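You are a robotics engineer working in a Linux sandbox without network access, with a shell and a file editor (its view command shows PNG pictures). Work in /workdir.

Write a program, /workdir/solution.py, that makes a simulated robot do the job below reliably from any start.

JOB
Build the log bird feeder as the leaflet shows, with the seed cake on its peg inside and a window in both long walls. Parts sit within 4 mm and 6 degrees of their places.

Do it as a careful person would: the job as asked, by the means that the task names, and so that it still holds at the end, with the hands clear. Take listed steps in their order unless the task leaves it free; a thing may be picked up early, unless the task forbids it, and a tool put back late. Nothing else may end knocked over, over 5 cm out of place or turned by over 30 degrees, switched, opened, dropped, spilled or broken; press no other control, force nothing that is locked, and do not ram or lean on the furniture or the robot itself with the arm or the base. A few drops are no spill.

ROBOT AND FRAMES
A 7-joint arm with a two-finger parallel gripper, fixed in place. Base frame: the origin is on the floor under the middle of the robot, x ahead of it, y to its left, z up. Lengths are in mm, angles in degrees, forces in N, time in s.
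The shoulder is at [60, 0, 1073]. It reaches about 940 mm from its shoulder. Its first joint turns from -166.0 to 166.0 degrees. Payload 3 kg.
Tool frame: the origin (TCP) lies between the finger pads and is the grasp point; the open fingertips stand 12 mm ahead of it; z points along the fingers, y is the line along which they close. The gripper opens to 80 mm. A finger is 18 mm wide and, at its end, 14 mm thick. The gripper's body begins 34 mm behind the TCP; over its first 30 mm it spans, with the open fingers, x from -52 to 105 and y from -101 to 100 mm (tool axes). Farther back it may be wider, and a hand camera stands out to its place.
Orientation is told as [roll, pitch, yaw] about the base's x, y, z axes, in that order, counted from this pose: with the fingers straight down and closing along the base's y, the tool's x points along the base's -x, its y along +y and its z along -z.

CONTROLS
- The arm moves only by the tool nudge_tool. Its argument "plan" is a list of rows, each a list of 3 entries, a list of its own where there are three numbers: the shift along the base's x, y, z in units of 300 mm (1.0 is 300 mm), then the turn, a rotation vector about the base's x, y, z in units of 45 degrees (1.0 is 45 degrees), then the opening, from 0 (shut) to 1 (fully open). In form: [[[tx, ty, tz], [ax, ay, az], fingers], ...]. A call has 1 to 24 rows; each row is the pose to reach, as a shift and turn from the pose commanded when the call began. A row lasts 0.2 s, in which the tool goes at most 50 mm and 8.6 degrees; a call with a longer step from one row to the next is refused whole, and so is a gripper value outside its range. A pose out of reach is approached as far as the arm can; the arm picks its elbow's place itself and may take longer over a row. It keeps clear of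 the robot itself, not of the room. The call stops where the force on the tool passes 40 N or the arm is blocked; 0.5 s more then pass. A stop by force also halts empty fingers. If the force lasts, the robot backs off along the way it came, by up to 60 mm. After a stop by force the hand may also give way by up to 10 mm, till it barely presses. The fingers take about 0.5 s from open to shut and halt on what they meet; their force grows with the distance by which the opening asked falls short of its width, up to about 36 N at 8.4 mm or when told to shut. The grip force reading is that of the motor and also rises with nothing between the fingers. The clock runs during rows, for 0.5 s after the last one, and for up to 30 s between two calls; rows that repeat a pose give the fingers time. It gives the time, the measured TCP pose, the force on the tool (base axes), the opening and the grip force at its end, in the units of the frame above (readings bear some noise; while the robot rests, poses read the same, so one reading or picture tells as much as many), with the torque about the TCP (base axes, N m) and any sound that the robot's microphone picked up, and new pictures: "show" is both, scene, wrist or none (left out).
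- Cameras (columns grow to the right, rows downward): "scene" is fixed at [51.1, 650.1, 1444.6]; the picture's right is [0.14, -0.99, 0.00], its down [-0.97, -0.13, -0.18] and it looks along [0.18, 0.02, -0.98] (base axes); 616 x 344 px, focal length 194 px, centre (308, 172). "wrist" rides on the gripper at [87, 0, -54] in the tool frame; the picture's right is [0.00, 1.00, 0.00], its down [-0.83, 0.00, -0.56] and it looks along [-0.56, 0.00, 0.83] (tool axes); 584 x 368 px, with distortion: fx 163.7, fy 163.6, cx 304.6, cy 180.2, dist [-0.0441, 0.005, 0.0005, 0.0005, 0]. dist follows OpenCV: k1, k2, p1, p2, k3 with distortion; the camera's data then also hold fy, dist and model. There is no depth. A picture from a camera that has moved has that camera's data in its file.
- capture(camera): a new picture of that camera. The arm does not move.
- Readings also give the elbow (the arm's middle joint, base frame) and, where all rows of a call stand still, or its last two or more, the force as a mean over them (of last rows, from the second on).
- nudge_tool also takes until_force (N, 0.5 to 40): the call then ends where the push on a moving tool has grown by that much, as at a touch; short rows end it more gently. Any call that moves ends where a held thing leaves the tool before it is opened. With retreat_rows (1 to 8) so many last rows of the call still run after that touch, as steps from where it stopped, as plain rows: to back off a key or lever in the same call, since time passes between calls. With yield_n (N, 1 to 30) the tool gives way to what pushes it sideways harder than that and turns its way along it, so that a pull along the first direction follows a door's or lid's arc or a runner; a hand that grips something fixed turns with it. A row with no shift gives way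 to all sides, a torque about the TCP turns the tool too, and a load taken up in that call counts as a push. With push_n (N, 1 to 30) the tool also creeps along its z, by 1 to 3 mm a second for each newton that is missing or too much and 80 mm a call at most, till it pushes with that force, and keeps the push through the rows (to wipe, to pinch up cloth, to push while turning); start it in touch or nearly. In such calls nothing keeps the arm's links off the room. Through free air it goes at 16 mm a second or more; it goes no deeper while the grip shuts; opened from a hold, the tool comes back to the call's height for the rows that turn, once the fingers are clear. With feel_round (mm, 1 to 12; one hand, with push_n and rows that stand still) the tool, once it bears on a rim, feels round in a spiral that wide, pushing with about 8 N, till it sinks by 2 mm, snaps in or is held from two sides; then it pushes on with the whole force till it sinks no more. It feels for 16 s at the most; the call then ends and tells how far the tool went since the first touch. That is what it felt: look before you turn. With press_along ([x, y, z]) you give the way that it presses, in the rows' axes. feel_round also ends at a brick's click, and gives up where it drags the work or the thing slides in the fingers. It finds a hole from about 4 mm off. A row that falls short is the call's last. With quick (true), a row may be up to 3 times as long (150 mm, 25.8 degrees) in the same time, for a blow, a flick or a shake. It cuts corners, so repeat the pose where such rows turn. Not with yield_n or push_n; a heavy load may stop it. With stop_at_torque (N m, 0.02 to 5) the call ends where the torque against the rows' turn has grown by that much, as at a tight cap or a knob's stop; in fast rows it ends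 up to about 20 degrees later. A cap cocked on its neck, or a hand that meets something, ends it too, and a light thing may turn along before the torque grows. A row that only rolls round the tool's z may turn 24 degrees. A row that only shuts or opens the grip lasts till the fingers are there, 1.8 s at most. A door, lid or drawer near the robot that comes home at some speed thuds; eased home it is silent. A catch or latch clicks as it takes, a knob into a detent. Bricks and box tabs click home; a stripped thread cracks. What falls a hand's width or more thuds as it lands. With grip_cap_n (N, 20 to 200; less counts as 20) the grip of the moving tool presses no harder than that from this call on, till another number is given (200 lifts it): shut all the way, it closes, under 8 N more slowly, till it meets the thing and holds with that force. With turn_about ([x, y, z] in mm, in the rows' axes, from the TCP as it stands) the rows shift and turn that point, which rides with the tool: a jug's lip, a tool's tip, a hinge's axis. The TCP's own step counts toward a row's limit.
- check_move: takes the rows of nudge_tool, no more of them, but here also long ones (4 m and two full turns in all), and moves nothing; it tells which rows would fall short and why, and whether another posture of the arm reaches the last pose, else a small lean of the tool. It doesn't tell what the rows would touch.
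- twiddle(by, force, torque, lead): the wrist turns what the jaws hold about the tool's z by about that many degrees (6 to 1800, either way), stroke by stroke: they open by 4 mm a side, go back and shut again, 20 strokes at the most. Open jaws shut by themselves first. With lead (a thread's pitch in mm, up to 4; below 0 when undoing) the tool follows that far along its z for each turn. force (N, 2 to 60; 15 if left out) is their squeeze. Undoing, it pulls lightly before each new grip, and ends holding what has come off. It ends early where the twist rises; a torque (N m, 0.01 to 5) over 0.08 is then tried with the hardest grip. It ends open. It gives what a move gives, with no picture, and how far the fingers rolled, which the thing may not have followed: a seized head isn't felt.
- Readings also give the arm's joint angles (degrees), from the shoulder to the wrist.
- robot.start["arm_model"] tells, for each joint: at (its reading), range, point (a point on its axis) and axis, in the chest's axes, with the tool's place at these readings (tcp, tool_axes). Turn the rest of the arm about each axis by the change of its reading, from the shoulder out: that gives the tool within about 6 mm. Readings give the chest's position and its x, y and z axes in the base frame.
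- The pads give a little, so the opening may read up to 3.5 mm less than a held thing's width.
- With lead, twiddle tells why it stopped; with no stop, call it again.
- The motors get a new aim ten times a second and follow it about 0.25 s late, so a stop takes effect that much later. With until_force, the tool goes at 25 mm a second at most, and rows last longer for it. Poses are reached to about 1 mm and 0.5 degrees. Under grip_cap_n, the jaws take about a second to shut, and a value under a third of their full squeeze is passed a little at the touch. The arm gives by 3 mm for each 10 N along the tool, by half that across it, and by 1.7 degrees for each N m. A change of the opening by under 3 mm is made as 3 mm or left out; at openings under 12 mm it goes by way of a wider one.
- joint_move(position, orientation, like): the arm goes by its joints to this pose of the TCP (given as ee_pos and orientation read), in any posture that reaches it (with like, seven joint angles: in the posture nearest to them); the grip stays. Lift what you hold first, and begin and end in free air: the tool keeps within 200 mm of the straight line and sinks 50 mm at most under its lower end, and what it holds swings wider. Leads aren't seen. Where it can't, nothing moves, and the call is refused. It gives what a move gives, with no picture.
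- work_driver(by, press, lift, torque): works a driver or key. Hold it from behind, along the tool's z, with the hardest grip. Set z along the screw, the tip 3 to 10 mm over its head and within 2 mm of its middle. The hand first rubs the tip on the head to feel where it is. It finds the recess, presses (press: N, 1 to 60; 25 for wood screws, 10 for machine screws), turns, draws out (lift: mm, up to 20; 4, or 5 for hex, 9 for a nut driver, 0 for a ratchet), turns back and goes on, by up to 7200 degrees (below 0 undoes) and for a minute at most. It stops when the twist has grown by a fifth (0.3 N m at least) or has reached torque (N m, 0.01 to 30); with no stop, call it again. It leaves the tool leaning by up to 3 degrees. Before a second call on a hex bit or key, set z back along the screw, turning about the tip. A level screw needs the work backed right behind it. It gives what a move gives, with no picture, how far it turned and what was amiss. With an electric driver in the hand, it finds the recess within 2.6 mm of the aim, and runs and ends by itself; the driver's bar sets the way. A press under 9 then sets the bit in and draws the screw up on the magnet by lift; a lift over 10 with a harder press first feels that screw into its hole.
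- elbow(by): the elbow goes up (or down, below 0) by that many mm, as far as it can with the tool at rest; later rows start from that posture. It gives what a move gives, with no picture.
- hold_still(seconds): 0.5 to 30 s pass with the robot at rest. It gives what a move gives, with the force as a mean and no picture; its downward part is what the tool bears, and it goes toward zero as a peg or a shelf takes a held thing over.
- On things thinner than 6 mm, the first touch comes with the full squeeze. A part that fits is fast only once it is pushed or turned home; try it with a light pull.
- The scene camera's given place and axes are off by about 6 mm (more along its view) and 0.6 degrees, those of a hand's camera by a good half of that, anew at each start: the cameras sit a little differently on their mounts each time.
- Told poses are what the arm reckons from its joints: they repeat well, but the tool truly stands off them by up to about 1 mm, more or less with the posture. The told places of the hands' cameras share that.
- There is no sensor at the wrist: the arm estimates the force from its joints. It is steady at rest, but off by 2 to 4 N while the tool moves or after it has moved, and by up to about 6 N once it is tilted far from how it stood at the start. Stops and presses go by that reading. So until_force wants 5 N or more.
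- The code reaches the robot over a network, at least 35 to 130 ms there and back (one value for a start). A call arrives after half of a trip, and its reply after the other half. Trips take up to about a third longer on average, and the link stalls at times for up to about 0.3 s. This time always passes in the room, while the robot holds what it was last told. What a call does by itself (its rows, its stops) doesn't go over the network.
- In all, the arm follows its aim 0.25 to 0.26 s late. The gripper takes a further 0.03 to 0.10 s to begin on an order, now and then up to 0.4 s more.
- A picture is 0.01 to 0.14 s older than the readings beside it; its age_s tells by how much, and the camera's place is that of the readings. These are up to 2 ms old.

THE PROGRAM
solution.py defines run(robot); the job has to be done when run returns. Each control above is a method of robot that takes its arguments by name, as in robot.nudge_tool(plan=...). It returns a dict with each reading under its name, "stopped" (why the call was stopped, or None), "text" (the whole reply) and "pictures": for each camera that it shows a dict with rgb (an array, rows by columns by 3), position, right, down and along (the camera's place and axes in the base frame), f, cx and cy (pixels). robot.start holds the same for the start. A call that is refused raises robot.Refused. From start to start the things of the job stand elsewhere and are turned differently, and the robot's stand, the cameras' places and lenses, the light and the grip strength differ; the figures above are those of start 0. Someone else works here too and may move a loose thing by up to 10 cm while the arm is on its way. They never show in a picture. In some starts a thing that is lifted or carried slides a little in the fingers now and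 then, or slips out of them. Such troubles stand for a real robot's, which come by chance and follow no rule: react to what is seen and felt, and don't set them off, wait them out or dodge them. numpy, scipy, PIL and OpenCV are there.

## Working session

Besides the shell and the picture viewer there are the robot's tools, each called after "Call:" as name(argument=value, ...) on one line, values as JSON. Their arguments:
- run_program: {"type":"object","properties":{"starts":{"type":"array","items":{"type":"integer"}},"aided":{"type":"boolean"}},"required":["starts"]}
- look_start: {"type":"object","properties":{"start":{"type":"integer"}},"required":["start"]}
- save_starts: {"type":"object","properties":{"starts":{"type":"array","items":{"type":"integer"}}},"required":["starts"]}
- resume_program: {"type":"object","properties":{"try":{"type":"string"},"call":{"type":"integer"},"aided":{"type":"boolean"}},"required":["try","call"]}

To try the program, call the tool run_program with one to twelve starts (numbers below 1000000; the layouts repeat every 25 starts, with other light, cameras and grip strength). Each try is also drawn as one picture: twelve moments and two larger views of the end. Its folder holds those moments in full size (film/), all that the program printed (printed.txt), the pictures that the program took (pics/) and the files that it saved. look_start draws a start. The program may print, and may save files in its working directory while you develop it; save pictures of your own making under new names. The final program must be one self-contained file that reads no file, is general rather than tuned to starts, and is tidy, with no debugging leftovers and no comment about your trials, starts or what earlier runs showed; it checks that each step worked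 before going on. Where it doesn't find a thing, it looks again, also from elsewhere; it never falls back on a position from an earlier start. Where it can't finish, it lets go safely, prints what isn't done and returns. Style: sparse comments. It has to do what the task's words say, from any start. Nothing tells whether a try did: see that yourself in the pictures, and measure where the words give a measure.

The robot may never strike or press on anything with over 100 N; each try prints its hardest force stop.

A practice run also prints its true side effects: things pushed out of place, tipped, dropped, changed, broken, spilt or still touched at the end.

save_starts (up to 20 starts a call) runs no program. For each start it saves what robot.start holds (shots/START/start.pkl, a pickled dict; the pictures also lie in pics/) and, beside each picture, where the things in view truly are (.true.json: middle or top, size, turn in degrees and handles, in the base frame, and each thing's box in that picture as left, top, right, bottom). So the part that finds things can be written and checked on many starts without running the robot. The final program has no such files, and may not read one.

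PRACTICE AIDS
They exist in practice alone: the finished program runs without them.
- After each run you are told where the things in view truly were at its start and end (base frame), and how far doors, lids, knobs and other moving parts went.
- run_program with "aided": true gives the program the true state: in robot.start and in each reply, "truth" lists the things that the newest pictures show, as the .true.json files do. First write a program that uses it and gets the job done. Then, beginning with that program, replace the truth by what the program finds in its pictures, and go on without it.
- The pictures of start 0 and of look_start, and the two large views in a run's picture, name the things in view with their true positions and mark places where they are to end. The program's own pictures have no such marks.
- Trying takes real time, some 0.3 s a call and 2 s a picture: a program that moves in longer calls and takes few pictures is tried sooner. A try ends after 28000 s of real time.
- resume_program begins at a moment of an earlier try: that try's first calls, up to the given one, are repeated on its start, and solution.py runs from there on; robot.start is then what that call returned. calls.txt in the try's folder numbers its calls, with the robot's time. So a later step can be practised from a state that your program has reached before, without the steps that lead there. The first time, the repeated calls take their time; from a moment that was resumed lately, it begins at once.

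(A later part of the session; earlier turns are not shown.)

```bash
cd /workdir; cat src/e_build.py
```

```text
# ---------------------------------------------------------------- the job

FAMILIES = [["roof half"], ["cake"], ["ridge"], ["perch"], ["notch-up log", "notch-down log", "gable"], ["short log"]]
LOW, HIGH = np.array([-500, -700]), np.array([1100, 1100])
SWEEP = (-75, 110)  # farther round, the robot's body is in the arm's way
# How far a part may sink, tip, swivel and shift lengthwise in the fingers.
SLIDES = (sorted(itertools.product((0, 4, 9, 16, 23, 30), (0, 8, -8, 16, -16), [0], [0]), key=norm)
          + [(0, 0, d * yaw, 0) for yaw in (7, 14, 21) for d in (1, -1)]
          + [(0, 0, 0, d * along) for along in range(10, 121, 10) for d in (1, -1)])
SOFT_GRIP = (56, 50.2, 47.0)  # openings that ease the fingers onto the cake, to about 2 N


class Stuck(Exception):
    pass


def upright(kinds):
    return [(kind, 0) for kind in kinds]


def any_way(kinds):
    """The kinds with the rolls that look different; at 30 and 60 degrees a part leans on something."""
    rolls = {"short log": (0, 45, 90), "notch-up log": (0, 45, 90), "notch-down log": (0, 45), "gable": (0, 30, 60, 90),
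             "ridge": (0, 30, 60, 90, 180), "perch": (0, 30, 60, 90)}
    return [(kind, roll) for kind in kinds for roll in rolls.get(kind, [0])]


class Builder:
    def __init__(self, robot):
        self.arm = Arm(robot)
        self.scene = self.mat = self.confirmed = None
        self.carried = self.held = self.hold = self.origin = self.wanted = None
        self.stood = []

    # ---- getting about

    def route(self, goal):
        """A way over everything to a pose in free air."""
        arm, points = self.arm, hand_points(max(self.arm.opening, self.arm.width))[::2]
        if self.carried:
            points = np.vstack([points, apply(self.held, self.carried.shape.skin[::4])])
        relief = self.scene.relief(self.scene.others(self.carried), (arm.aim[:3, 3] + goal[:3, 3]) / 2, extent=800, cell=4.0)
        options = []
        for pull in (0, 40, 100, 200):
            path = arc(arm.aim, goal, pull)
            clear = (path[:, 2, 3] - relief.room(path, points, 20)).max() + 38
            path[:, 2, 3] = np.linspace(max(arm.aim[2, 3], clear), max(goal[2, 3], clear), len(path))
            options.append((clear + pull / 4 + 100 * np.isinf(strain(path)).sum(), path))
        path = min(options, key=lambda option: option[0])[1]
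        lift = [path[0]] * 2 if path[0, 2, 3] > arm.aim[2, 3] + 1 else []
        drop = [path[-1], goal] if path[-1, 2, 3] > goal[2, 3] + 1 else []
        return *lift, *path[1:], *drop

    def travel(self, goal):
        arm = self.arm
        if arm.move(*self.route(goal)):
            return True
        if arm.stopped:
            return False
        arm.straighten()
        return arm.move(*self.route(goal))

    def look_at(self, point, height, yaw=0, pitch=0):
        """A picture from about this height over the point, from further back or up where there is no room."""
        radius, azimuth = norm((point - SHOULDER)[:2]), np.clip(heading(point - SHOULDER), *SWEEP)
        relief = self.scene.relief(self.scene.others(self.carried), point, extent=800, cell=4.0)
        for back in range(0, 400, 20):
            pose = from_polar(max(radius - back, 360), azimuth, self.scene.table, yaw, pitch) @ shift(-40, 0, -height)
            pose[2, 3] += max(20 - relief.room(pose[None], hand_points(80), 20)[0], 0)
            if strain(pose[None])[0] < 4:
                break
        self.arm.opening = self.arm.opening if self.carried else 80.0
        self.travel(pose)
        return self.arm.look()

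    def swing(self, radius, azimuth):
        arm = self.arm
        for _ in range(2):
            if arm.move(*arc(moved(arm.aim, (OVERVIEW - arm.aim[2, 3]) * Z), from_polar(radius, azimuth, OVERVIEW))):
                return
            arm.straighten()
        raise Stuck("the arm could not look round")

    def sweep(self, radius, azimuths):
        views, now = [], polar(self.arm.aim)[1]
        for azimuth in sorted(azimuths, reverse=abs(now - max(azimuths)) < abs(now - min(azimuths))):
            self.swing(radius, azimuth)
            views.append(self.arm.look())
        return views

    # ---- finding things

    def find_floor(self):
        """Looks over the table from above; returns the pictures."""
        views = []
        for radius, azimuths in ((400, range(-30, 91, 24)), (560, range(-75, 102, 22))):
            views += self.sweep(radius, azimuths)
            locate_camera(views)
            table, self.mat = find_table(views, LOW, HIGH)
            for floor in detect(upright(["floor"]), 1, views, LOW, HIGH, table, self.mat, least=0.15):
                facing = heading(floor.middle - SHOULDER)
                self.swing(400, facing + 9)
                self.arm.straighten()
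                views += self.sweep(620, np.linspace(facing - 45, min(facing + 63, 104), 7))
                fixtures = find_leaflet(views, LOW, HIGH, table, self.mat, facing)
                self.scene = Scene(table, floor, fixtures, Ground(views, LOW, HIGH, table, self.mat, [floor] + fixtures))
                return views
        raise Stuck("the feeder's floor was not found")

    def measure_floor(self, far):
        """Fits the floor, the table's height and the camera's mount to close pictures, and returns these."""
        scene, guess = self.scene, self.arm.mount.copy()
        for rise, least in ((0, 0.6), (-6, 0.56), (6, 0.52), (-3, 0.48), (3, 0.44)):
            centre, table, self.arm.mount[:] = scene.floor.middle, scene.table + rise, guess
            close = [self.look_at(centre, *how) for how in ((190, 0, 0), (130, -80, 0), (150, 0, -22), (120, 0, 18), (130, 100, 0))]
            for floor in detect(upright(["floor"]), 1, close[:1], centre[:2] - 250, centre[:2] + 250, table, self.mat, least=0.05):
                views = close + nearest_views(far, floor.middle, 3)
                table = calibrate([floor], views, table, (10, 10, 8, 6, 5, 4), 200)
                table = calibrate([floor], views, table, (5, 4, 3, 2, 2, 1.5, 1.5))
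                scene.floor.pose = floor.pose
                if evidence([floor], close, [], self.mat) > least:
                    scene.table = table
                    return close
        raise Stuck("the feeder's floor could not be measured")

    def survey(self):
        views = self.find_floor()
        scene, close = self.scene, self.measure_floor(views)
        scene.fixtures = find_leaflet(views, LOW, HIGH, scene.table, self.mat, heading(scene.floor.middle - SHOULDER))
        views += close
        for kinds in FAMILIES:
            scene.loose += detect(upright(kinds), self.lacking(kinds) + 1, views, LOW, HIGH, scene.table, self.mat, scene.others(None), 0.2)
        for part in sorted(scene.loose, key=lambda p: heading(p.middle - SHOULDER)):
            if not any(norm(v.eye - part.middle) < 270 for v in nearest_views(views, part.middle, 1)):
                views.append(self.look_at(part.middle, 150))
        found = [identify(part, upright(kinds), views, scene.others(part), scene.table, self.mat)
                 for kinds in FAMILIES for part in scene.loose if part.kind in kinds]
        scene.loose = []
        self.adopt([part for part in found if part.score > FOUND])
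        scene.table = calibrate(scene.others(None), views, scene.table, (2, 1.5, 1.5, 1.2))
        scene.ground = Ground(views, LOW, HIGH, scene.table, self.mat, scene.others(None) + scene.fixtures)
        if any(map(self.lacking, FAMILIES)):
            self.search(scene.floor.middle)

    def lacking(self, kinds):
        """How many parts of these kinds are not accounted for."""
        pieces = set(map(piece, kinds))
        return sum(STOCK[name] for name in pieces) - sum(piece(p.kind) in pieces for p in self.scene.others(None))

    def adopt(self, parts):
        for part in distinct(parts, self.scene.others(None)):
            if self.lacking([part.kind]):
                self.scene.loose.append(part)
                self.scene.ground.explain(part)

    def spot_missing(self, views, around, spread, least, lifts=(0,)):
        scene = self.scene
        low, high = np.maximum(around[:2] - spread, LOW), np.minimum(around[:2] + spread, HIGH)
        found = [trace(part, views, scene.others(None), self.mat) for part in self.stood if self.lacking([part.kind])]
        for kinds in filter(self.lacking, FAMILIES):
            family = any_way(kind for kind in kinds if self.lacking([kind]))
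            found += detect(family, self.lacking(kinds), views, low, high, scene.table, self.mat, scene.others(None), least, lifts)
        return [part for part in found if part.score > least]

    def examine(self, around, heights, lifts=(0,)):
        """Looks at a place from several sides, till what is missing has been found there."""
        views = []
        for height, (yaw, pitch) in zip(heights, ((0, 0), (80, 0), (0, -22), (-60, 12))):
            views.append(self.look_at(around, height, yaw, pitch))
            if self.scene.floor in self.review(views[-1], 280):
                self.find_house()
            if len(views) in (1, len(heights)):
                more = len(views) > 1
                self.adopt(self.spot_missing(views, around, 260, FOUND + 0.1 if more else SURE, lifts if more else (0,)))
            if not any(map(self.lacking, FAMILIES)):
                return True
        return False

    def search(self, around):
        """Looks for the parts that are not where they were thought to be: near a place first, then all over the table."""
        around, lifts = np.append(around[:2], self.scene.table), (0, 25, 60, 95)
        if self.examine(around, (210, 200, 190, 220), lifts):
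            return
        facing = heading(self.scene.floor.middle - SHOULDER)
        views = self.sweep(560, np.linspace(facing - 50, min(facing + 70, 100), 7))
        for part in self.spot_missing(views, around, 2000, 0.15, lifts[:2]):
            if self.lacking([part.kind]) and self.examine(part.middle, (150, 150, 170), lifts):
                return

    def still_there(self, part, view):
        """Refits a loose part to the picture; False if it isn't there."""
        trial = refit(copy.copy(part), [view], self.scene.others(part), self.mat)
        there = trial.score > (FOUND / 2 if part.standing else FOUND)
        if there:
            part.pose, part.score = trial.pose, trial.score
        return there

    def review(self, view, radius):
        """Returns the things that should show well in this picture and don't; the loose ones among them are forgotten."""
        scene, gone = self.scene, []

        def shows(part, others):
            spots, distance = part.skin[::40], norm(part.middle - view.eye)
            return distance < min(radius, 2 * (view.eye[2] - scene.table)) and len(view.sees(spots, part.near(others))) > 0.7 * len(spots)

        for part in scene.loose:
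            if part is not self.carried and shows(part, scene.others(part)):
                colours = colour_share([part], [view], scene.others(part), self.mat)
                if colours * edge_share([part], [view], scene.others(part)) < FOUND and not self.still_there(part, view) and colours < 0.55:
                    gone.append(part)
        scene.loose = [p for p in scene.loose if p not in gone]
        if shows(scene.floor, scene.loose) and evidence(scene.house, [view], scene.loose, self.mat) < HOUSE and not self.track_house(view):
            gone.append(scene.floor)
        return gone

    def refit_house(self, moves, views, least=HOUSE):
        """Fits the house to the pictures, starting from each of the moves; False if it isn't there."""
        scene = self.scene
        score, house = fit_house(scene.house, [shift(z=scene.table - scene.floor.pose[2, 3]) @ m for m in moves], views, scene.loose, self.mat)
        if least / 2 < score < 0.35 or len(moves) > 1:
            nudges = [shift(d) for d in (0, 3, -3)] + [shift(y=d) for d in (3, -3)] + [turn(Z, d) for d in (3, -3)]
            score, house = fit_house(house, [house[0].pose @ n @ inv(house[0].pose) for n in nudges], views, scene.loose, self.mat)
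        for part, fitted in zip(scene.house, house) if score > least else ():
            part.pose = fitted.pose
        return score > least

    def track_house(self, view):
        """Refits the house, then its floor alone; less has to show past a roof half in the hand, or after a false alarm."""
        scene = self.scene
        hidden, confirmed = bool(self.carried) and self.carried.kind == "roof half", self.confirmed == len(scene.house)
        if not self.refit_house([np.eye(4)], [view], HOUSE * 0.7 ** hidden * 0.6 ** confirmed):
            return False
        fit([scene.floor], [view], scene.others(scene.floor), (2.5, 2, 1.5), (0.1, 0.1, 0.02, 1e-3, 1e-3, 0.05))
        return True

    def find_house(self):
        scene, centre = self.scene, self.scene.floor.middle
        for height in (250, 290, 210):
            views = [self.look_at(centre, height, yaw) for yaw in (0, 80)]
            if self.refit_house([move for view in views for move in house_moves(scene.house, view, scene.loose, self.mat, 2)], views):
                self.confirmed = len(scene.house) if norm(scene.floor.middle - centre) < 4 else None
                return scene.ground.explain(scene.floor)
        raise Stuck("the feeder is no longer where it stood, and was not found again")

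    def look_over(self, part):
        """A picture of a part of the house from above and outside."""
        scene = self.scene
        for _ in range(2):
            outward = part.middle - scene.floor.middle
            yaw = 45 + np.clip(wrap(heading(-outward) - heading(part.middle - SHOULDER) - 45), -115, 115)
            view = self.look_at(part.middle + 0.6 * outward, 130 + part.middle[2] - scene.table, yaw)
            if self.track_house(view):
                break
            self.find_house()
        return view

    def track_held(self, view):
        """Refits the carried part, which may have slid or been pressed square in the fingers; False if it has slid far."""
        part, tool, trials = self.carried, view.tool, []
        others, centre = part.near(self.scene.others(part)), apply(self.held, self.hold.tool[:3, 3])
        kind, slack = ("pinched cake", (0.3, 1, 1, 1, 1, 0.01)) if part.kind == "cake" else (part.kind, (4, 1, 4, 1, 4, 1))
        for sunk, pitch, yaw, along in SLIDES[:1] if part.kind == "cake" else SLIDES:
            trial = Part(kind, shift(z=-sunk) @ tool @ shift(*centre) @ turn((0, pitch, yaw)) @ shift(*-centre) @ self.held @ shift(along))
            fit([trial], [view], others, (10, 7, 5), (0.02, *slack[1:]), tool[:3, :3])
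            fit([trial], [view], others, (5, 4, 3, 2, 1.5), slack, tool[:3, :3])
            trial.score = evidence([trial], [view], others, self.mat)
            trials.append(trial)
            if max(p.score for p in trials) > max(0.68 - 0.05 * len(trials), FOUND + 0.12):
                break
< truncated lines 272-285 >
...      fit([part], [view], scene.others(part), (2, 1.5, 1.2), (0.15, 0.15, 0.02, 1e-3, 0.02, 0.1), part.pose[:3, :3])
        nominal = np.array([apply(p.slot, X * apply(inv(p.slot), slot[:3, 3])[0]) for p in supports])
        actual = np.array([apply(p.pose @ inv(p.slot), point) for p, point in zip(supports, nominal)])
        yaw = heading(actual[1] - actual[0]) - heading(nominal[1] - nominal[0])
        return shift(*actual.mean(0)) @ turn(Z, yaw) @ shift(*-nominal.mean(0)) @ slot

    def supported(self, step, view):
        """False if the picture belies a part that this step rests on."""
        scene = self.scene
        shown = [p for p in scene.supports(step) if len(visible_edges(p, view, scene.others(p))) > 120]
        return self.confirmed == len(scene.house) or all(evidence([p], [view], scene.others(p), self.mat) > HOUSE / 2 for p in shown)

    # ---- handling

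    def pick(self, grasp):
        """Takes the part up; False if it has to be planned anew."""
        arm, scene, part = self.arm, self.scene, grasp.part
        arm.opening, planned = grasp.opening, part.pose @ grasp.tool
        if not self.travel(moved(planned, 55 * Z)):
            return self.back_off(planned, part.middle)
        view = arm.look()
        if not self.still_there(part, view):
            scene.loose.remove(part)
        gone = self.review(view, 230) if part in scene.loose else [part]
        if gone:
            return self.back_off(planned, gone[0].middle)
        goal = part.pose @ grasp.tool
        if rows_between(planned, goal, 12) > 0.5:
            return False
        if not (arm.move(moved(goal, 40 * Z)) and arm.move(goal, pace=5, until_force=10)):
            return self.back_off(planned, part.middle)
        for opening in SOFT_GRIP if part.kind == "cake" else [0]:
            arm.grip(opening)
        if not self.gripped(grasp, 0.3 * abs(polar(goal)[5]) + 3 * part.propped):
            arm.grip(grasp.opening)
            return self.back_off(planned, part.middle)
        if part.kind == "cake":
            arm.opening = min(arm.opening, arm.width + 1)
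            spin = turn(Z, heading(-grasp.tool[:, 0]))
            part.pose, grasp = part.pose @ spin, grasp._replace(tool=inv(spin) @ grasp.tool)
        self.carried, self.hold, self.origin = part, grasp, arm.pose
        self.held = turn(X, grasp.roll) @ inv(arm.pose) @ part.pose
        self.held[1, 3] -= apply(self.held, grasp.tool[:3, 3])[1]
        arm.rise(30, pace=12)
        return self.holding() and self.leave_edge()

    def leave_edge(self):
        """Takes the held part in from the table's edge before it is lifted higher; False if it was lost."""
        arm, scene = self.arm, self.scene
        if scene.ground.exposure(self.carried.middle) < 20:
            return True
        step = scene.way_in(self.carried, arm.aim, arm.width)
        arm.move(moved(arm.aim, step * Z), moved(arm.aim, step), pace=30)
        return self.holding()

    def push(self, plan):
        """Pushes a part along with the shut fingers."""
        arm, part, planned = self.arm, plan.part, plan.part.pose @ plan.tool
        if not self.expect(part, self.look_at(part.middle, 150)) or rows_between(planned, part.pose @ plan.tool, 12) > 0.5:
            return
        arm.opening, start, slack = 0, part.pose @ plan.tool, 5 * plan.slide / norm(plan.slide)
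        if not (self.travel(moved(start, 40 * Z)) and arm.move(start, pace=5, until_force=10)):
            return self.back_off(planned, part.middle)
        arm.move(moved(start, plan.slide + slack), pace=5, until_force=12)
        arm.move(moved(arm.aim, -slack), moved(arm.aim, 60 * Z - slack), pace=12)
        self.scene.failed.append(planned)
        part.pose = pushed(part, start[:3, 3], plan.slide) @ part.pose
        self.expect(part, self.look_at(part.middle, 150))

    def back_off(self, pose, around):
        """After a failed approach: notes the pose, gets clear and looks at what lies around."""
        self.scene.failed.append(pose)
        self.arm.rise(50)
        self.search(around)
        return False

    def gripped(self, grasp, slack):
        if grasp.part.kind == "cake":
            return self.arm.width > SOFT_GRIP[-1] - 3 and self.arm.squeeze < 6
        return abs(self.arm.width - grasp.width + 0.7) < 2.5 + slack and self.arm.width > 3

    def holding(self):
        """Whether the part is still in the fingers; if not, it is looked for."""
        arm, part = self.arm, self.carried
        part.pose = arm.pose @ self.held
        if part.kind == "cake":
            if arm.squeeze > 0.8 or colour_share([part], [arm.look()], [], self.mat) > 0.6:
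                return True
        elif self.gripped(self.hold, 6):
            return True
        self.carried = None
        self.scene.loose.remove(part)
        arm.rise(40)
        self.search(part.middle)
        return False

    def carry(self, pose, height):
        """Brings the held part to this height over a pose; False if it didn't get there, or not as it was held."""
        arrived = self.travel(moved(pose @ inv(self.held), height * Z))
        if self.holding() and not arrived:
            self.scene.failed.append(pose @ inv(self.held))
            self.arm.rise(30)
        return arrived and self.carried is not None and self.track_held(self.arm.look())

    def sure_of_hold(self):
        return self.carried.kind == "cake" or self.carried.score > 0.8 * FOUND

    def let_go(self, aside=0):
        arm, part = self.arm, self.carried
        part.pose, self.carried = arm.pose @ self.held, None
        arm.grip(self.hold.width + 4)
        clear = arm.aim @ shift(z=-30)
        arm.move(clear, moved(clear, 20 * Z + aside), pace=12)

    def set_aside(self, step):
        arm, part = self.arm, self.carried
        self.track_held(arm.look())
        spot = self.scene.free_spot(part, self.held, round(self.hold.width + 4), step)
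        if spot is None:
            raise Stuck(f"there is no room to put the {part.kind} down")
        if not self.carry(spot.release, 38):
            return
        if self.sure_of_hold():
            arm.move(moved(spot.release @ inv(self.held), 8 * Z), pace=15)
        arm.move(moved(spot.release @ inv(self.held), -4 * Z), pace=2, until_force=7)
        if self.holding():
            self.let_go()
            part.pose, part.propped = spot.pose, False
            self.stood = [copy.copy(part)] if part.standing else self.stood
            self.expect(part, arm.look())

    def expect(self, part, view):
        """Whether a part lies where it should; if not, it is looked for."""
        if self.still_there(part, view):
            return True
        self.scene.loose.remove(part)
        self.search(part.middle)
        return False

    def insert(self, seat, build):
        """Lowers the held part into its seat; where it catches, slides it in widening rings. Returns how high it stays."""
        arm, spot = self.arm, (0, 0, 0)

        def at(height, x, y, yaw):
            return moved(seat @ shift(x, y) @ turn(Z, yaw), height * Z) @ inv(self.held)

        def height():
            return (inv(seat) @ arm.pose @ self.held)[2, 3] / seat[2, 2]

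        for _ in range(4):
            arm.move(at(-2, *spot), pace=2, until_force=8)
            level = height()
            if level < build.play:
                break
            for radius in (0.7, 1.3, 1.9, 2.5)[:3 if level < build.play + 1.2 else 4]:
                wiggle = 1 if level < 0.7 * build.depth else 0.2 * radius
                ring = [(radius * np.cos(a), radius * np.sin(a), wiggle * np.sin(2 * a + 0.8))
                        for a in np.linspace(0, 2 * np.pi, int(6 + 4 * radius))]
                arm.run([at(level - 1.4, *point) for point in ring])
                if height() < level - 0.8:
                    spot = ring[-1]
                    break
            else:
                break
        return height()

    def build_in(self, step, slot, variant):
        arm, scene, part, build = self.arm, self.scene, self.carried, BUILD[self.carried.kind]
        seat = scene.floor.pose @ slot @ variant
        # A roof half hides the house from the camera, unless the hand stands back.
        back = -70 * seat[:3, 0] * np.sign(self.held[0, 0]) * (part.kind == "roof half")
        if not (self.carry(moved(seat, back), build.depth + 38) and self.sure_of_hold()):
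            return
        for allowance in (0.5, 1.0, 1.5):
            arm.move(moved(seat @ inv(self.held), back + (build.depth + 14) * Z), pace=15)
            if not self.holding():
                return
            view = arm.look()
            if not (self.track_held(view) and self.sure_of_hold()):
                return
            standing = self.track_house(view)
            seat = self.slot_pose(step, slot, view) @ variant if standing else seat
            if not (standing and self.supported(step, view)):
                self.set_aside(step)
                self.find_house()
                return self.inspect()
            above = moved(seat @ inv(self.held), (build.depth + 14) * Z)
            arm.move(above, pace=15)
            arm.move(moved(above, -11 * Z), pace=6)
            if self.insert(seat, build) < build.play + allowance:
                break
            arm.move(above, pace=6)
        else:
            return scene.failed.append(seat @ inv(self.held))
        square = scene.floor.pose @ slot @ variant @ inv(self.held)
        square[2, 3] = arm.pose[2, 3] + 0.3
        arm.move(square, pace=1.5)
        self.let_go(back)
        view = arm.look()
        self.track_house(view)
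        part.step, part.slot = step, slot if part.kind == "roof half" else slot @ variant
        scene.loose.remove(part)
        scene.house.append(part)
        self.check_seat(part, view)
        if abs(arm.joints[2]) > 25:
            arm.straighten()

    def check_seat(self, part, view):
        """Measures how a part of the house sits, if in doubt from a second side; out of its place, it counts as loose again."""
        scene = self.scene
        for again in (False, True):
            views = [view, self.look_over(part)] if again else [view]
            seat = self.slot_pose(part.step, part.slot, views[-1])
            best = fit_seat(part.kind, seat, views, scene.others(part), self.mat)
            step, rotvec = gap(seat, best.pose)
            part.score = best.score
            if best.score > FOUND and norm(best.skin - apply(seat, part.shape.skin)).max() < 3.6:
                part.pose = moved(seat, step * (1, 1, 0), rotvec * Z)
                return
        scene.house.remove(part)
        part.pose, part.propped = best.pose, True
        if best.score > FOUND:
            scene.loose.append(part)
        else:
            self.search(part.middle)

    def supply(self, kind):
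        """The loose parts for a step; a window log that lies otherwise counts as one of this kind, turned over."""
        parts = [p for p in self.scene.loose if piece(p.kind) == piece(kind)]
        for part, side in itertools.product(parts, (1, -1)):
            if part.doubtful:
                view = self.look_at(part.middle + side * 130 * part.pose[:3, 1] * (1, 1, 0), 130)
                tell_window(part, [view], self.scene.others(part), self.mat)
        others = sum(p.kind != kind and p.pose[2, 2] > 0.7 for p in parts + self.scene.house if piece(p.kind) == piece(kind))
        for part in parts:
            if part.kind != kind and (part.pose[2, 2] <= 0.7 or others > 2 and not any(p.kind == kind for p in parts)):
                part.kind, part.pose = kind, part.pose @ shift(z=24) @ turn(X, 180)
        return [p for p in parts if p.kind == kind]

    def choose(self, step, slots):
        """The next grasp, and the step that it serves; None if its part is only to be moved out of the way."""
        scene, kind = self.scene, STEPS[step][0]
        if not self.supply(kind):
            self.search(scene.floor.middle)
        parts = self.supply(kind)
        if not parts:
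            raise Stuck(f"no {kind} was found")
        grasps = [scene.grasp(p, scene.others(p), slots) for p in parts]
        if all(g.tool is None for g in grasps):
            grasps = [scene.next_grasp(p, slots) for p in parts]
        if all(g.tool is None for g in grasps):
            grasps = [scene.push(p) for p in parts]
        grasp = min(grasps, key=lambda g: g.cost + norm(g.part.middle - scene.floor.middle) / 80 - 100 * g.part.propped)
        if grasp.tool is None:
            raise Stuck(f"the hand can't get at a {kind}")
        urgent = scene.endangered(step, grasp.part)
        rescue = scene.next_grasp(urgent) if urgent else None
        if rescue and rescue.tool is not None:
            return rescue, None
        return grasp, step if grasp.part.kind == kind else None

    def work_on(self, step):
        """Builds one part in, or moves one so that this becomes possible."""
        slots = self.scene.open_slots(step)
        if not self.carried:
            grasp, self.wanted = self.choose(step, slots)
            if not (self.pick if grasp.slide is None else self.push)(grasp):
                return
        seat = self.scene.seat_for(self.carried, self.held, slots) if self.wanted == step and self.sure_of_hold() else None
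        if seat:
            self.build_in(step, *seat)
        else:
            self.set_aside(step)

    def inspect(self):
        """Checks that the outermost parts of the house are in their places."""
        checked = []
        while parts := [p for p in self.scene.outermost() if p not in checked]:
            checked.append(parts[0])
            self.check_seat(parts[0], self.look_over(parts[0]))

    def unfinished(self):
        """The steps with open slots, and how many."""
        counts = [len(self.scene.open_slots(step) if self.scene else slots) for step, (_, slots, _) in enumerate(STEPS)]
        return {step: count for step, count in enumerate(counts) if count}

    def build(self):
        for _ in range(70):
            self.work_on(min(self.unfinished()))
            if not self.unfinished():
                self.inspect()
            if not self.unfinished():
                return
        raise Stuck("a part would not go in")

    def withdraw(self):
        """Takes the hand clear; a part that it still holds goes back to where it was picked up."""
        if self.carried:
            self.travel(moved(self.origin, 20 * Z))
            self.arm.move(moved(self.origin, -4 * Z), pace=2, until_force=7)
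            self.let_go()
        self.arm.rise(max(OVERVIEW - self.arm.aim[2, 3], 0))


def run(robot):
    builder = Builder(robot)
    try:
        builder.survey()
        builder.build()
        print("The bird feeder is built.")
    except Exception as reason:
        left = [f"{count} x {STEPS[step][0]}" for step, count in builder.unfinished().items()]
        print(f"Stopped: {reason}. Not built in: {', '.join(left) or 'nothing'}.")
    builder.withdraw()
```

```bash
cd /workdir; sed -n 255,292p src/e_build.py; cat src/d_arm.py
```

```text
                break
            self.find_house()
        return view

    def track_held(self, view):
        """Refits the carried part, which may have slid or been pressed square in the fingers; False if it has slid far."""
        part, tool, trials = self.carried, view.tool, []
        others, centre = part.near(self.scene.others(part)), apply(self.held, self.hold.tool[:3, 3])
        kind, slack = ("pinched cake", (0.3, 1, 1, 1, 1, 0.01)) if part.kind == "cake" else (part.kind, (4, 1, 4, 1, 4, 1))
        for sunk, pitch, yaw, along in SLIDES[:1] if part.kind == "cake" else SLIDES:
            trial = Part(kind, shift(z=-sunk) @ tool @ shift(*centre) @ turn((0, pitch, yaw)) @ shift(*-centre) @ self.held @ shift(along))
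            fit([trial], [view], others, (10, 7, 5), (0.02, *slack[1:]), tool[:3, :3])
            fit([trial], [view], others, (5, 4, 3, 2, 1.5), slack, tool[:3, :3])
            trial.score = evidence([trial], [view], others, self.mat)
            trials.append(trial)
            if max(p.score for p in trials) > max(0.68 - 0.05 * len(trials), FOUND + 0.12):
                break
        best = max(trials, key=lambda p: p.score + 0.04 * (p is trials[0]))
        before, part.score = apply(tool @ self.held, best.shape.skin), best.score
        if not self.sure_of_hold():
            return True
        part.pose, self.held = best.pose, inv(tool) @ best.pose
        return norm(best.skin - before).max() < 8

    def slot_pose(self, step, slot, view):
        """Where the slot is, going by the parts that it rests on."""
        scene, supports = self.scene, self.scene.supports(step)
        if not supports:
            return scene.floor.pose @ slot
        for part in supports:
            fit([part], [view], scene.others(part), (2, 1.5, 1.2), (0.15, 0.15, 0.02, 1e-3, 0.02, 0.1), part.pose[:3, :3])
        nominal = np.array([apply(p.slot, X * apply(inv(p.slot), slot[:3, 3])[0]) for p in supports])
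        actual = np.array([apply(p.pose @ inv(p.slot), point) for p, point in zip(supports, nominal)])
        yaw = heading(actual[1] - actual[0]) - heading(nominal[1] - nominal[0])
        return shift(*actual.mean(0)) @ turn(Z, yaw) @ shift(*-nominal.mean(0)) @ slot

    def supported(self, step, view):
        """False if the picture belies a part that this step rests on."""


# ---------------------------------------------------------------- the arm

OVERVIEW = SHOULDER[2] - 8


def polar(pose):
    roll, pitch, _ = Rotation.from_matrix((pose @ DOWN)[:3, :3]).as_euler("xyz", degrees=True)
    offset = pose[:3, 3] - SHOULDER
    return np.array([norm(offset[:2]), heading(offset), pose[2, 3], twist(pose), pitch, roll])


def from_polar(radius, azimuth, height, yaw=0, pitch=0, roll=0):
    return (shift(*SHOULDER[:2], height) @ turn(Z, azimuth) @ shift(radius)
            @ turn(Z, yaw) @ turn(Y, pitch) @ turn(X, roll) @ DOWN)


def arc(start, goal, pull=0):
    """Poses a row apart on a way round the shoulder, pulled towards it in the middle; a tilted hand is set upright to swing round."""
    a, b = polar(start), polar(goal)
    swung = abs(b[3] - a[3]) > 40 and max(norm(a[4:]), norm(b[4:])) > 25

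    def pose(t):
        radius, azimuth, height, yaw, pitch, roll = a + (b - a) * t
        if swung:
            yaw = np.interp(t, (0.15, 0.85), (a[3], b[3]))
            pitch, roll = a[4:] * max(1 - 4 * t, 0) + b[4:] * max(4 * t - 3, 0)
        return from_polar(max(radius - pull * np.sin(np.pi * t), min(a[0], b[0], 360)), azimuth, height, yaw, pitch, roll)

    def poses(count):
        return np.array([pose(t) for t in np.linspace(0, 1, count + 1)])

    return poses(int(10.5 * max(rows_between(*pair) for pair in itertools.pairwise(poses(10)))) + 1)


def rows_between(start, goal, pace=45):
    step, rotvec = gap(start, goal)
    return max(norm(step) / pace, norm(rotvec) / 8)


def upright_posture(pose):
    """Roughly the joint angles that reach the pose with the elbow on top."""
    radius, azimuth, height, yaw = polar(pose)[:4]
    wrist = np.array([radius - 88, height + 207 - SHOULDER[2]])
    lean, bend = 75.4 - heading(wrist) - corner(UPPER_ARM, norm(wrist), FOREARM), 206.8 - corner(UPPER_ARM, FOREARM, norm(wrist))
    return [float(a) for a in (azimuth, lean, 0, bend, 0, 180 - lean - bend, -yaw)]


class Arm:
    """Keeps track of the commanded pose; poses are those that the hand camera's place implies."""

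    def __init__(self, robot):
        self.robot, self.mount, self.offset, self.opening = robot, np.eye(4), np.zeros(3), 80.0
        self.read(robot.start)
        self.aim = self.pose.copy()

    def read(self, reply):
        roll, pitch, yaw = reply["orientation"]
        self.pose = shift(*self.offset + reply["ee_pos"]) @ turn(Z, yaw) @ turn(Y, pitch) @ turn(X, roll) @ DOWN
        self.width, self.squeeze = reply["width"], reply["finger_force"]
        self.stopped, self.joints = reply["stopped"], reply["joint angles"]

    def run(self, poses, **options):
        """One call through these poses; False if it was stopped or fell short."""
        plan = [[(step / 300).tolist(), (rotvec / 45).tolist(), self.opening / 80]
                for step, rotvec in (gap(self.aim, pose) for pose in poses)]
        self.read(self.robot.nudge_tool(plan=plan, **options))
        line, swing = gap(self.aim, poses[-1])
        miss, tilt = gap(poses[-1], self.pose)
        arrived = not self.stopped and norm(miss) < 5 and norm(tilt) < 3
        if self.stopped and "until_force" in options and norm(line) > 0.5:
            share = np.clip(1 + miss @ line / (line @ line), 0, 1)
            self.aim = moved(self.aim, share * line, share * swing)
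        else:
            self.aim = poses[-1] if arrived else self.pose.copy()
        return arrived

    def move(self, *goals, pace=45.0, **options):
        poses = []
        for start, goal in zip((self.aim,) + goals, goals):
            step, rotvec = gap(start, goal)
            count = int(rows_between(start, goal, pace)) + 1
            poses += [moved(start, step * k / count, rotvec * k / count) for k in range(1, count + 1)]
        return all(self.run(poses[k:k + 24], **options) for k in range(0, len(poses), 24))

    def rise(self, height, **options):
        return self.move(moved(self.aim, height * Z), **options)

    def straighten(self):
        """Brings the elbow back on top, high over the table; a wrist that has flipped over is first bent outward."""
        radius, azimuth, _, yaw = polar(self.aim)[:4]
        flipped = abs(self.joints[4]) > 100 and self.joints[5] < 0
        self.move(moved(self.aim, (OVERVIEW - self.aim[2, 3]) * Z, -50 * flipped * turn(Z, azimuth)[:3, 1]))
        goal = from_polar(np.clip(radius, 400, 750), azimuth, OVERVIEW, np.clip(yaw, -90, 180))
        angles = Rotation.from_matrix((goal @ DOWN)[:3, :3]).as_euler("xyz", degrees=True)
        with contextlib.suppress(self.robot.Refused):
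            self.read(self.robot.joint_move(position=(goal[:3, 3] - self.offset).tolist(), orientation=angles.tolist(),
                                            like=upright_posture(goal)))
            self.aim = goal if rows_between(goal, self.pose, 5) < 1 and not self.stopped else self.pose.copy()

    def grip(self, opening):
        self.opening = min(opening, 80.0)
        if not self.run([self.aim] * 3):
            self.run([self.aim] * 2)

    def look(self):
        view = View(self.robot.capture(camera="wrist")["pictures"]["wrist"], self.pose, self.width, self.mount)
        change = view.tool[:3, 3] - self.pose[:3, 3]
        self.offset, self.aim, self.pose = self.offset + change, moved(self.aim, change), view.tool
        return view
```

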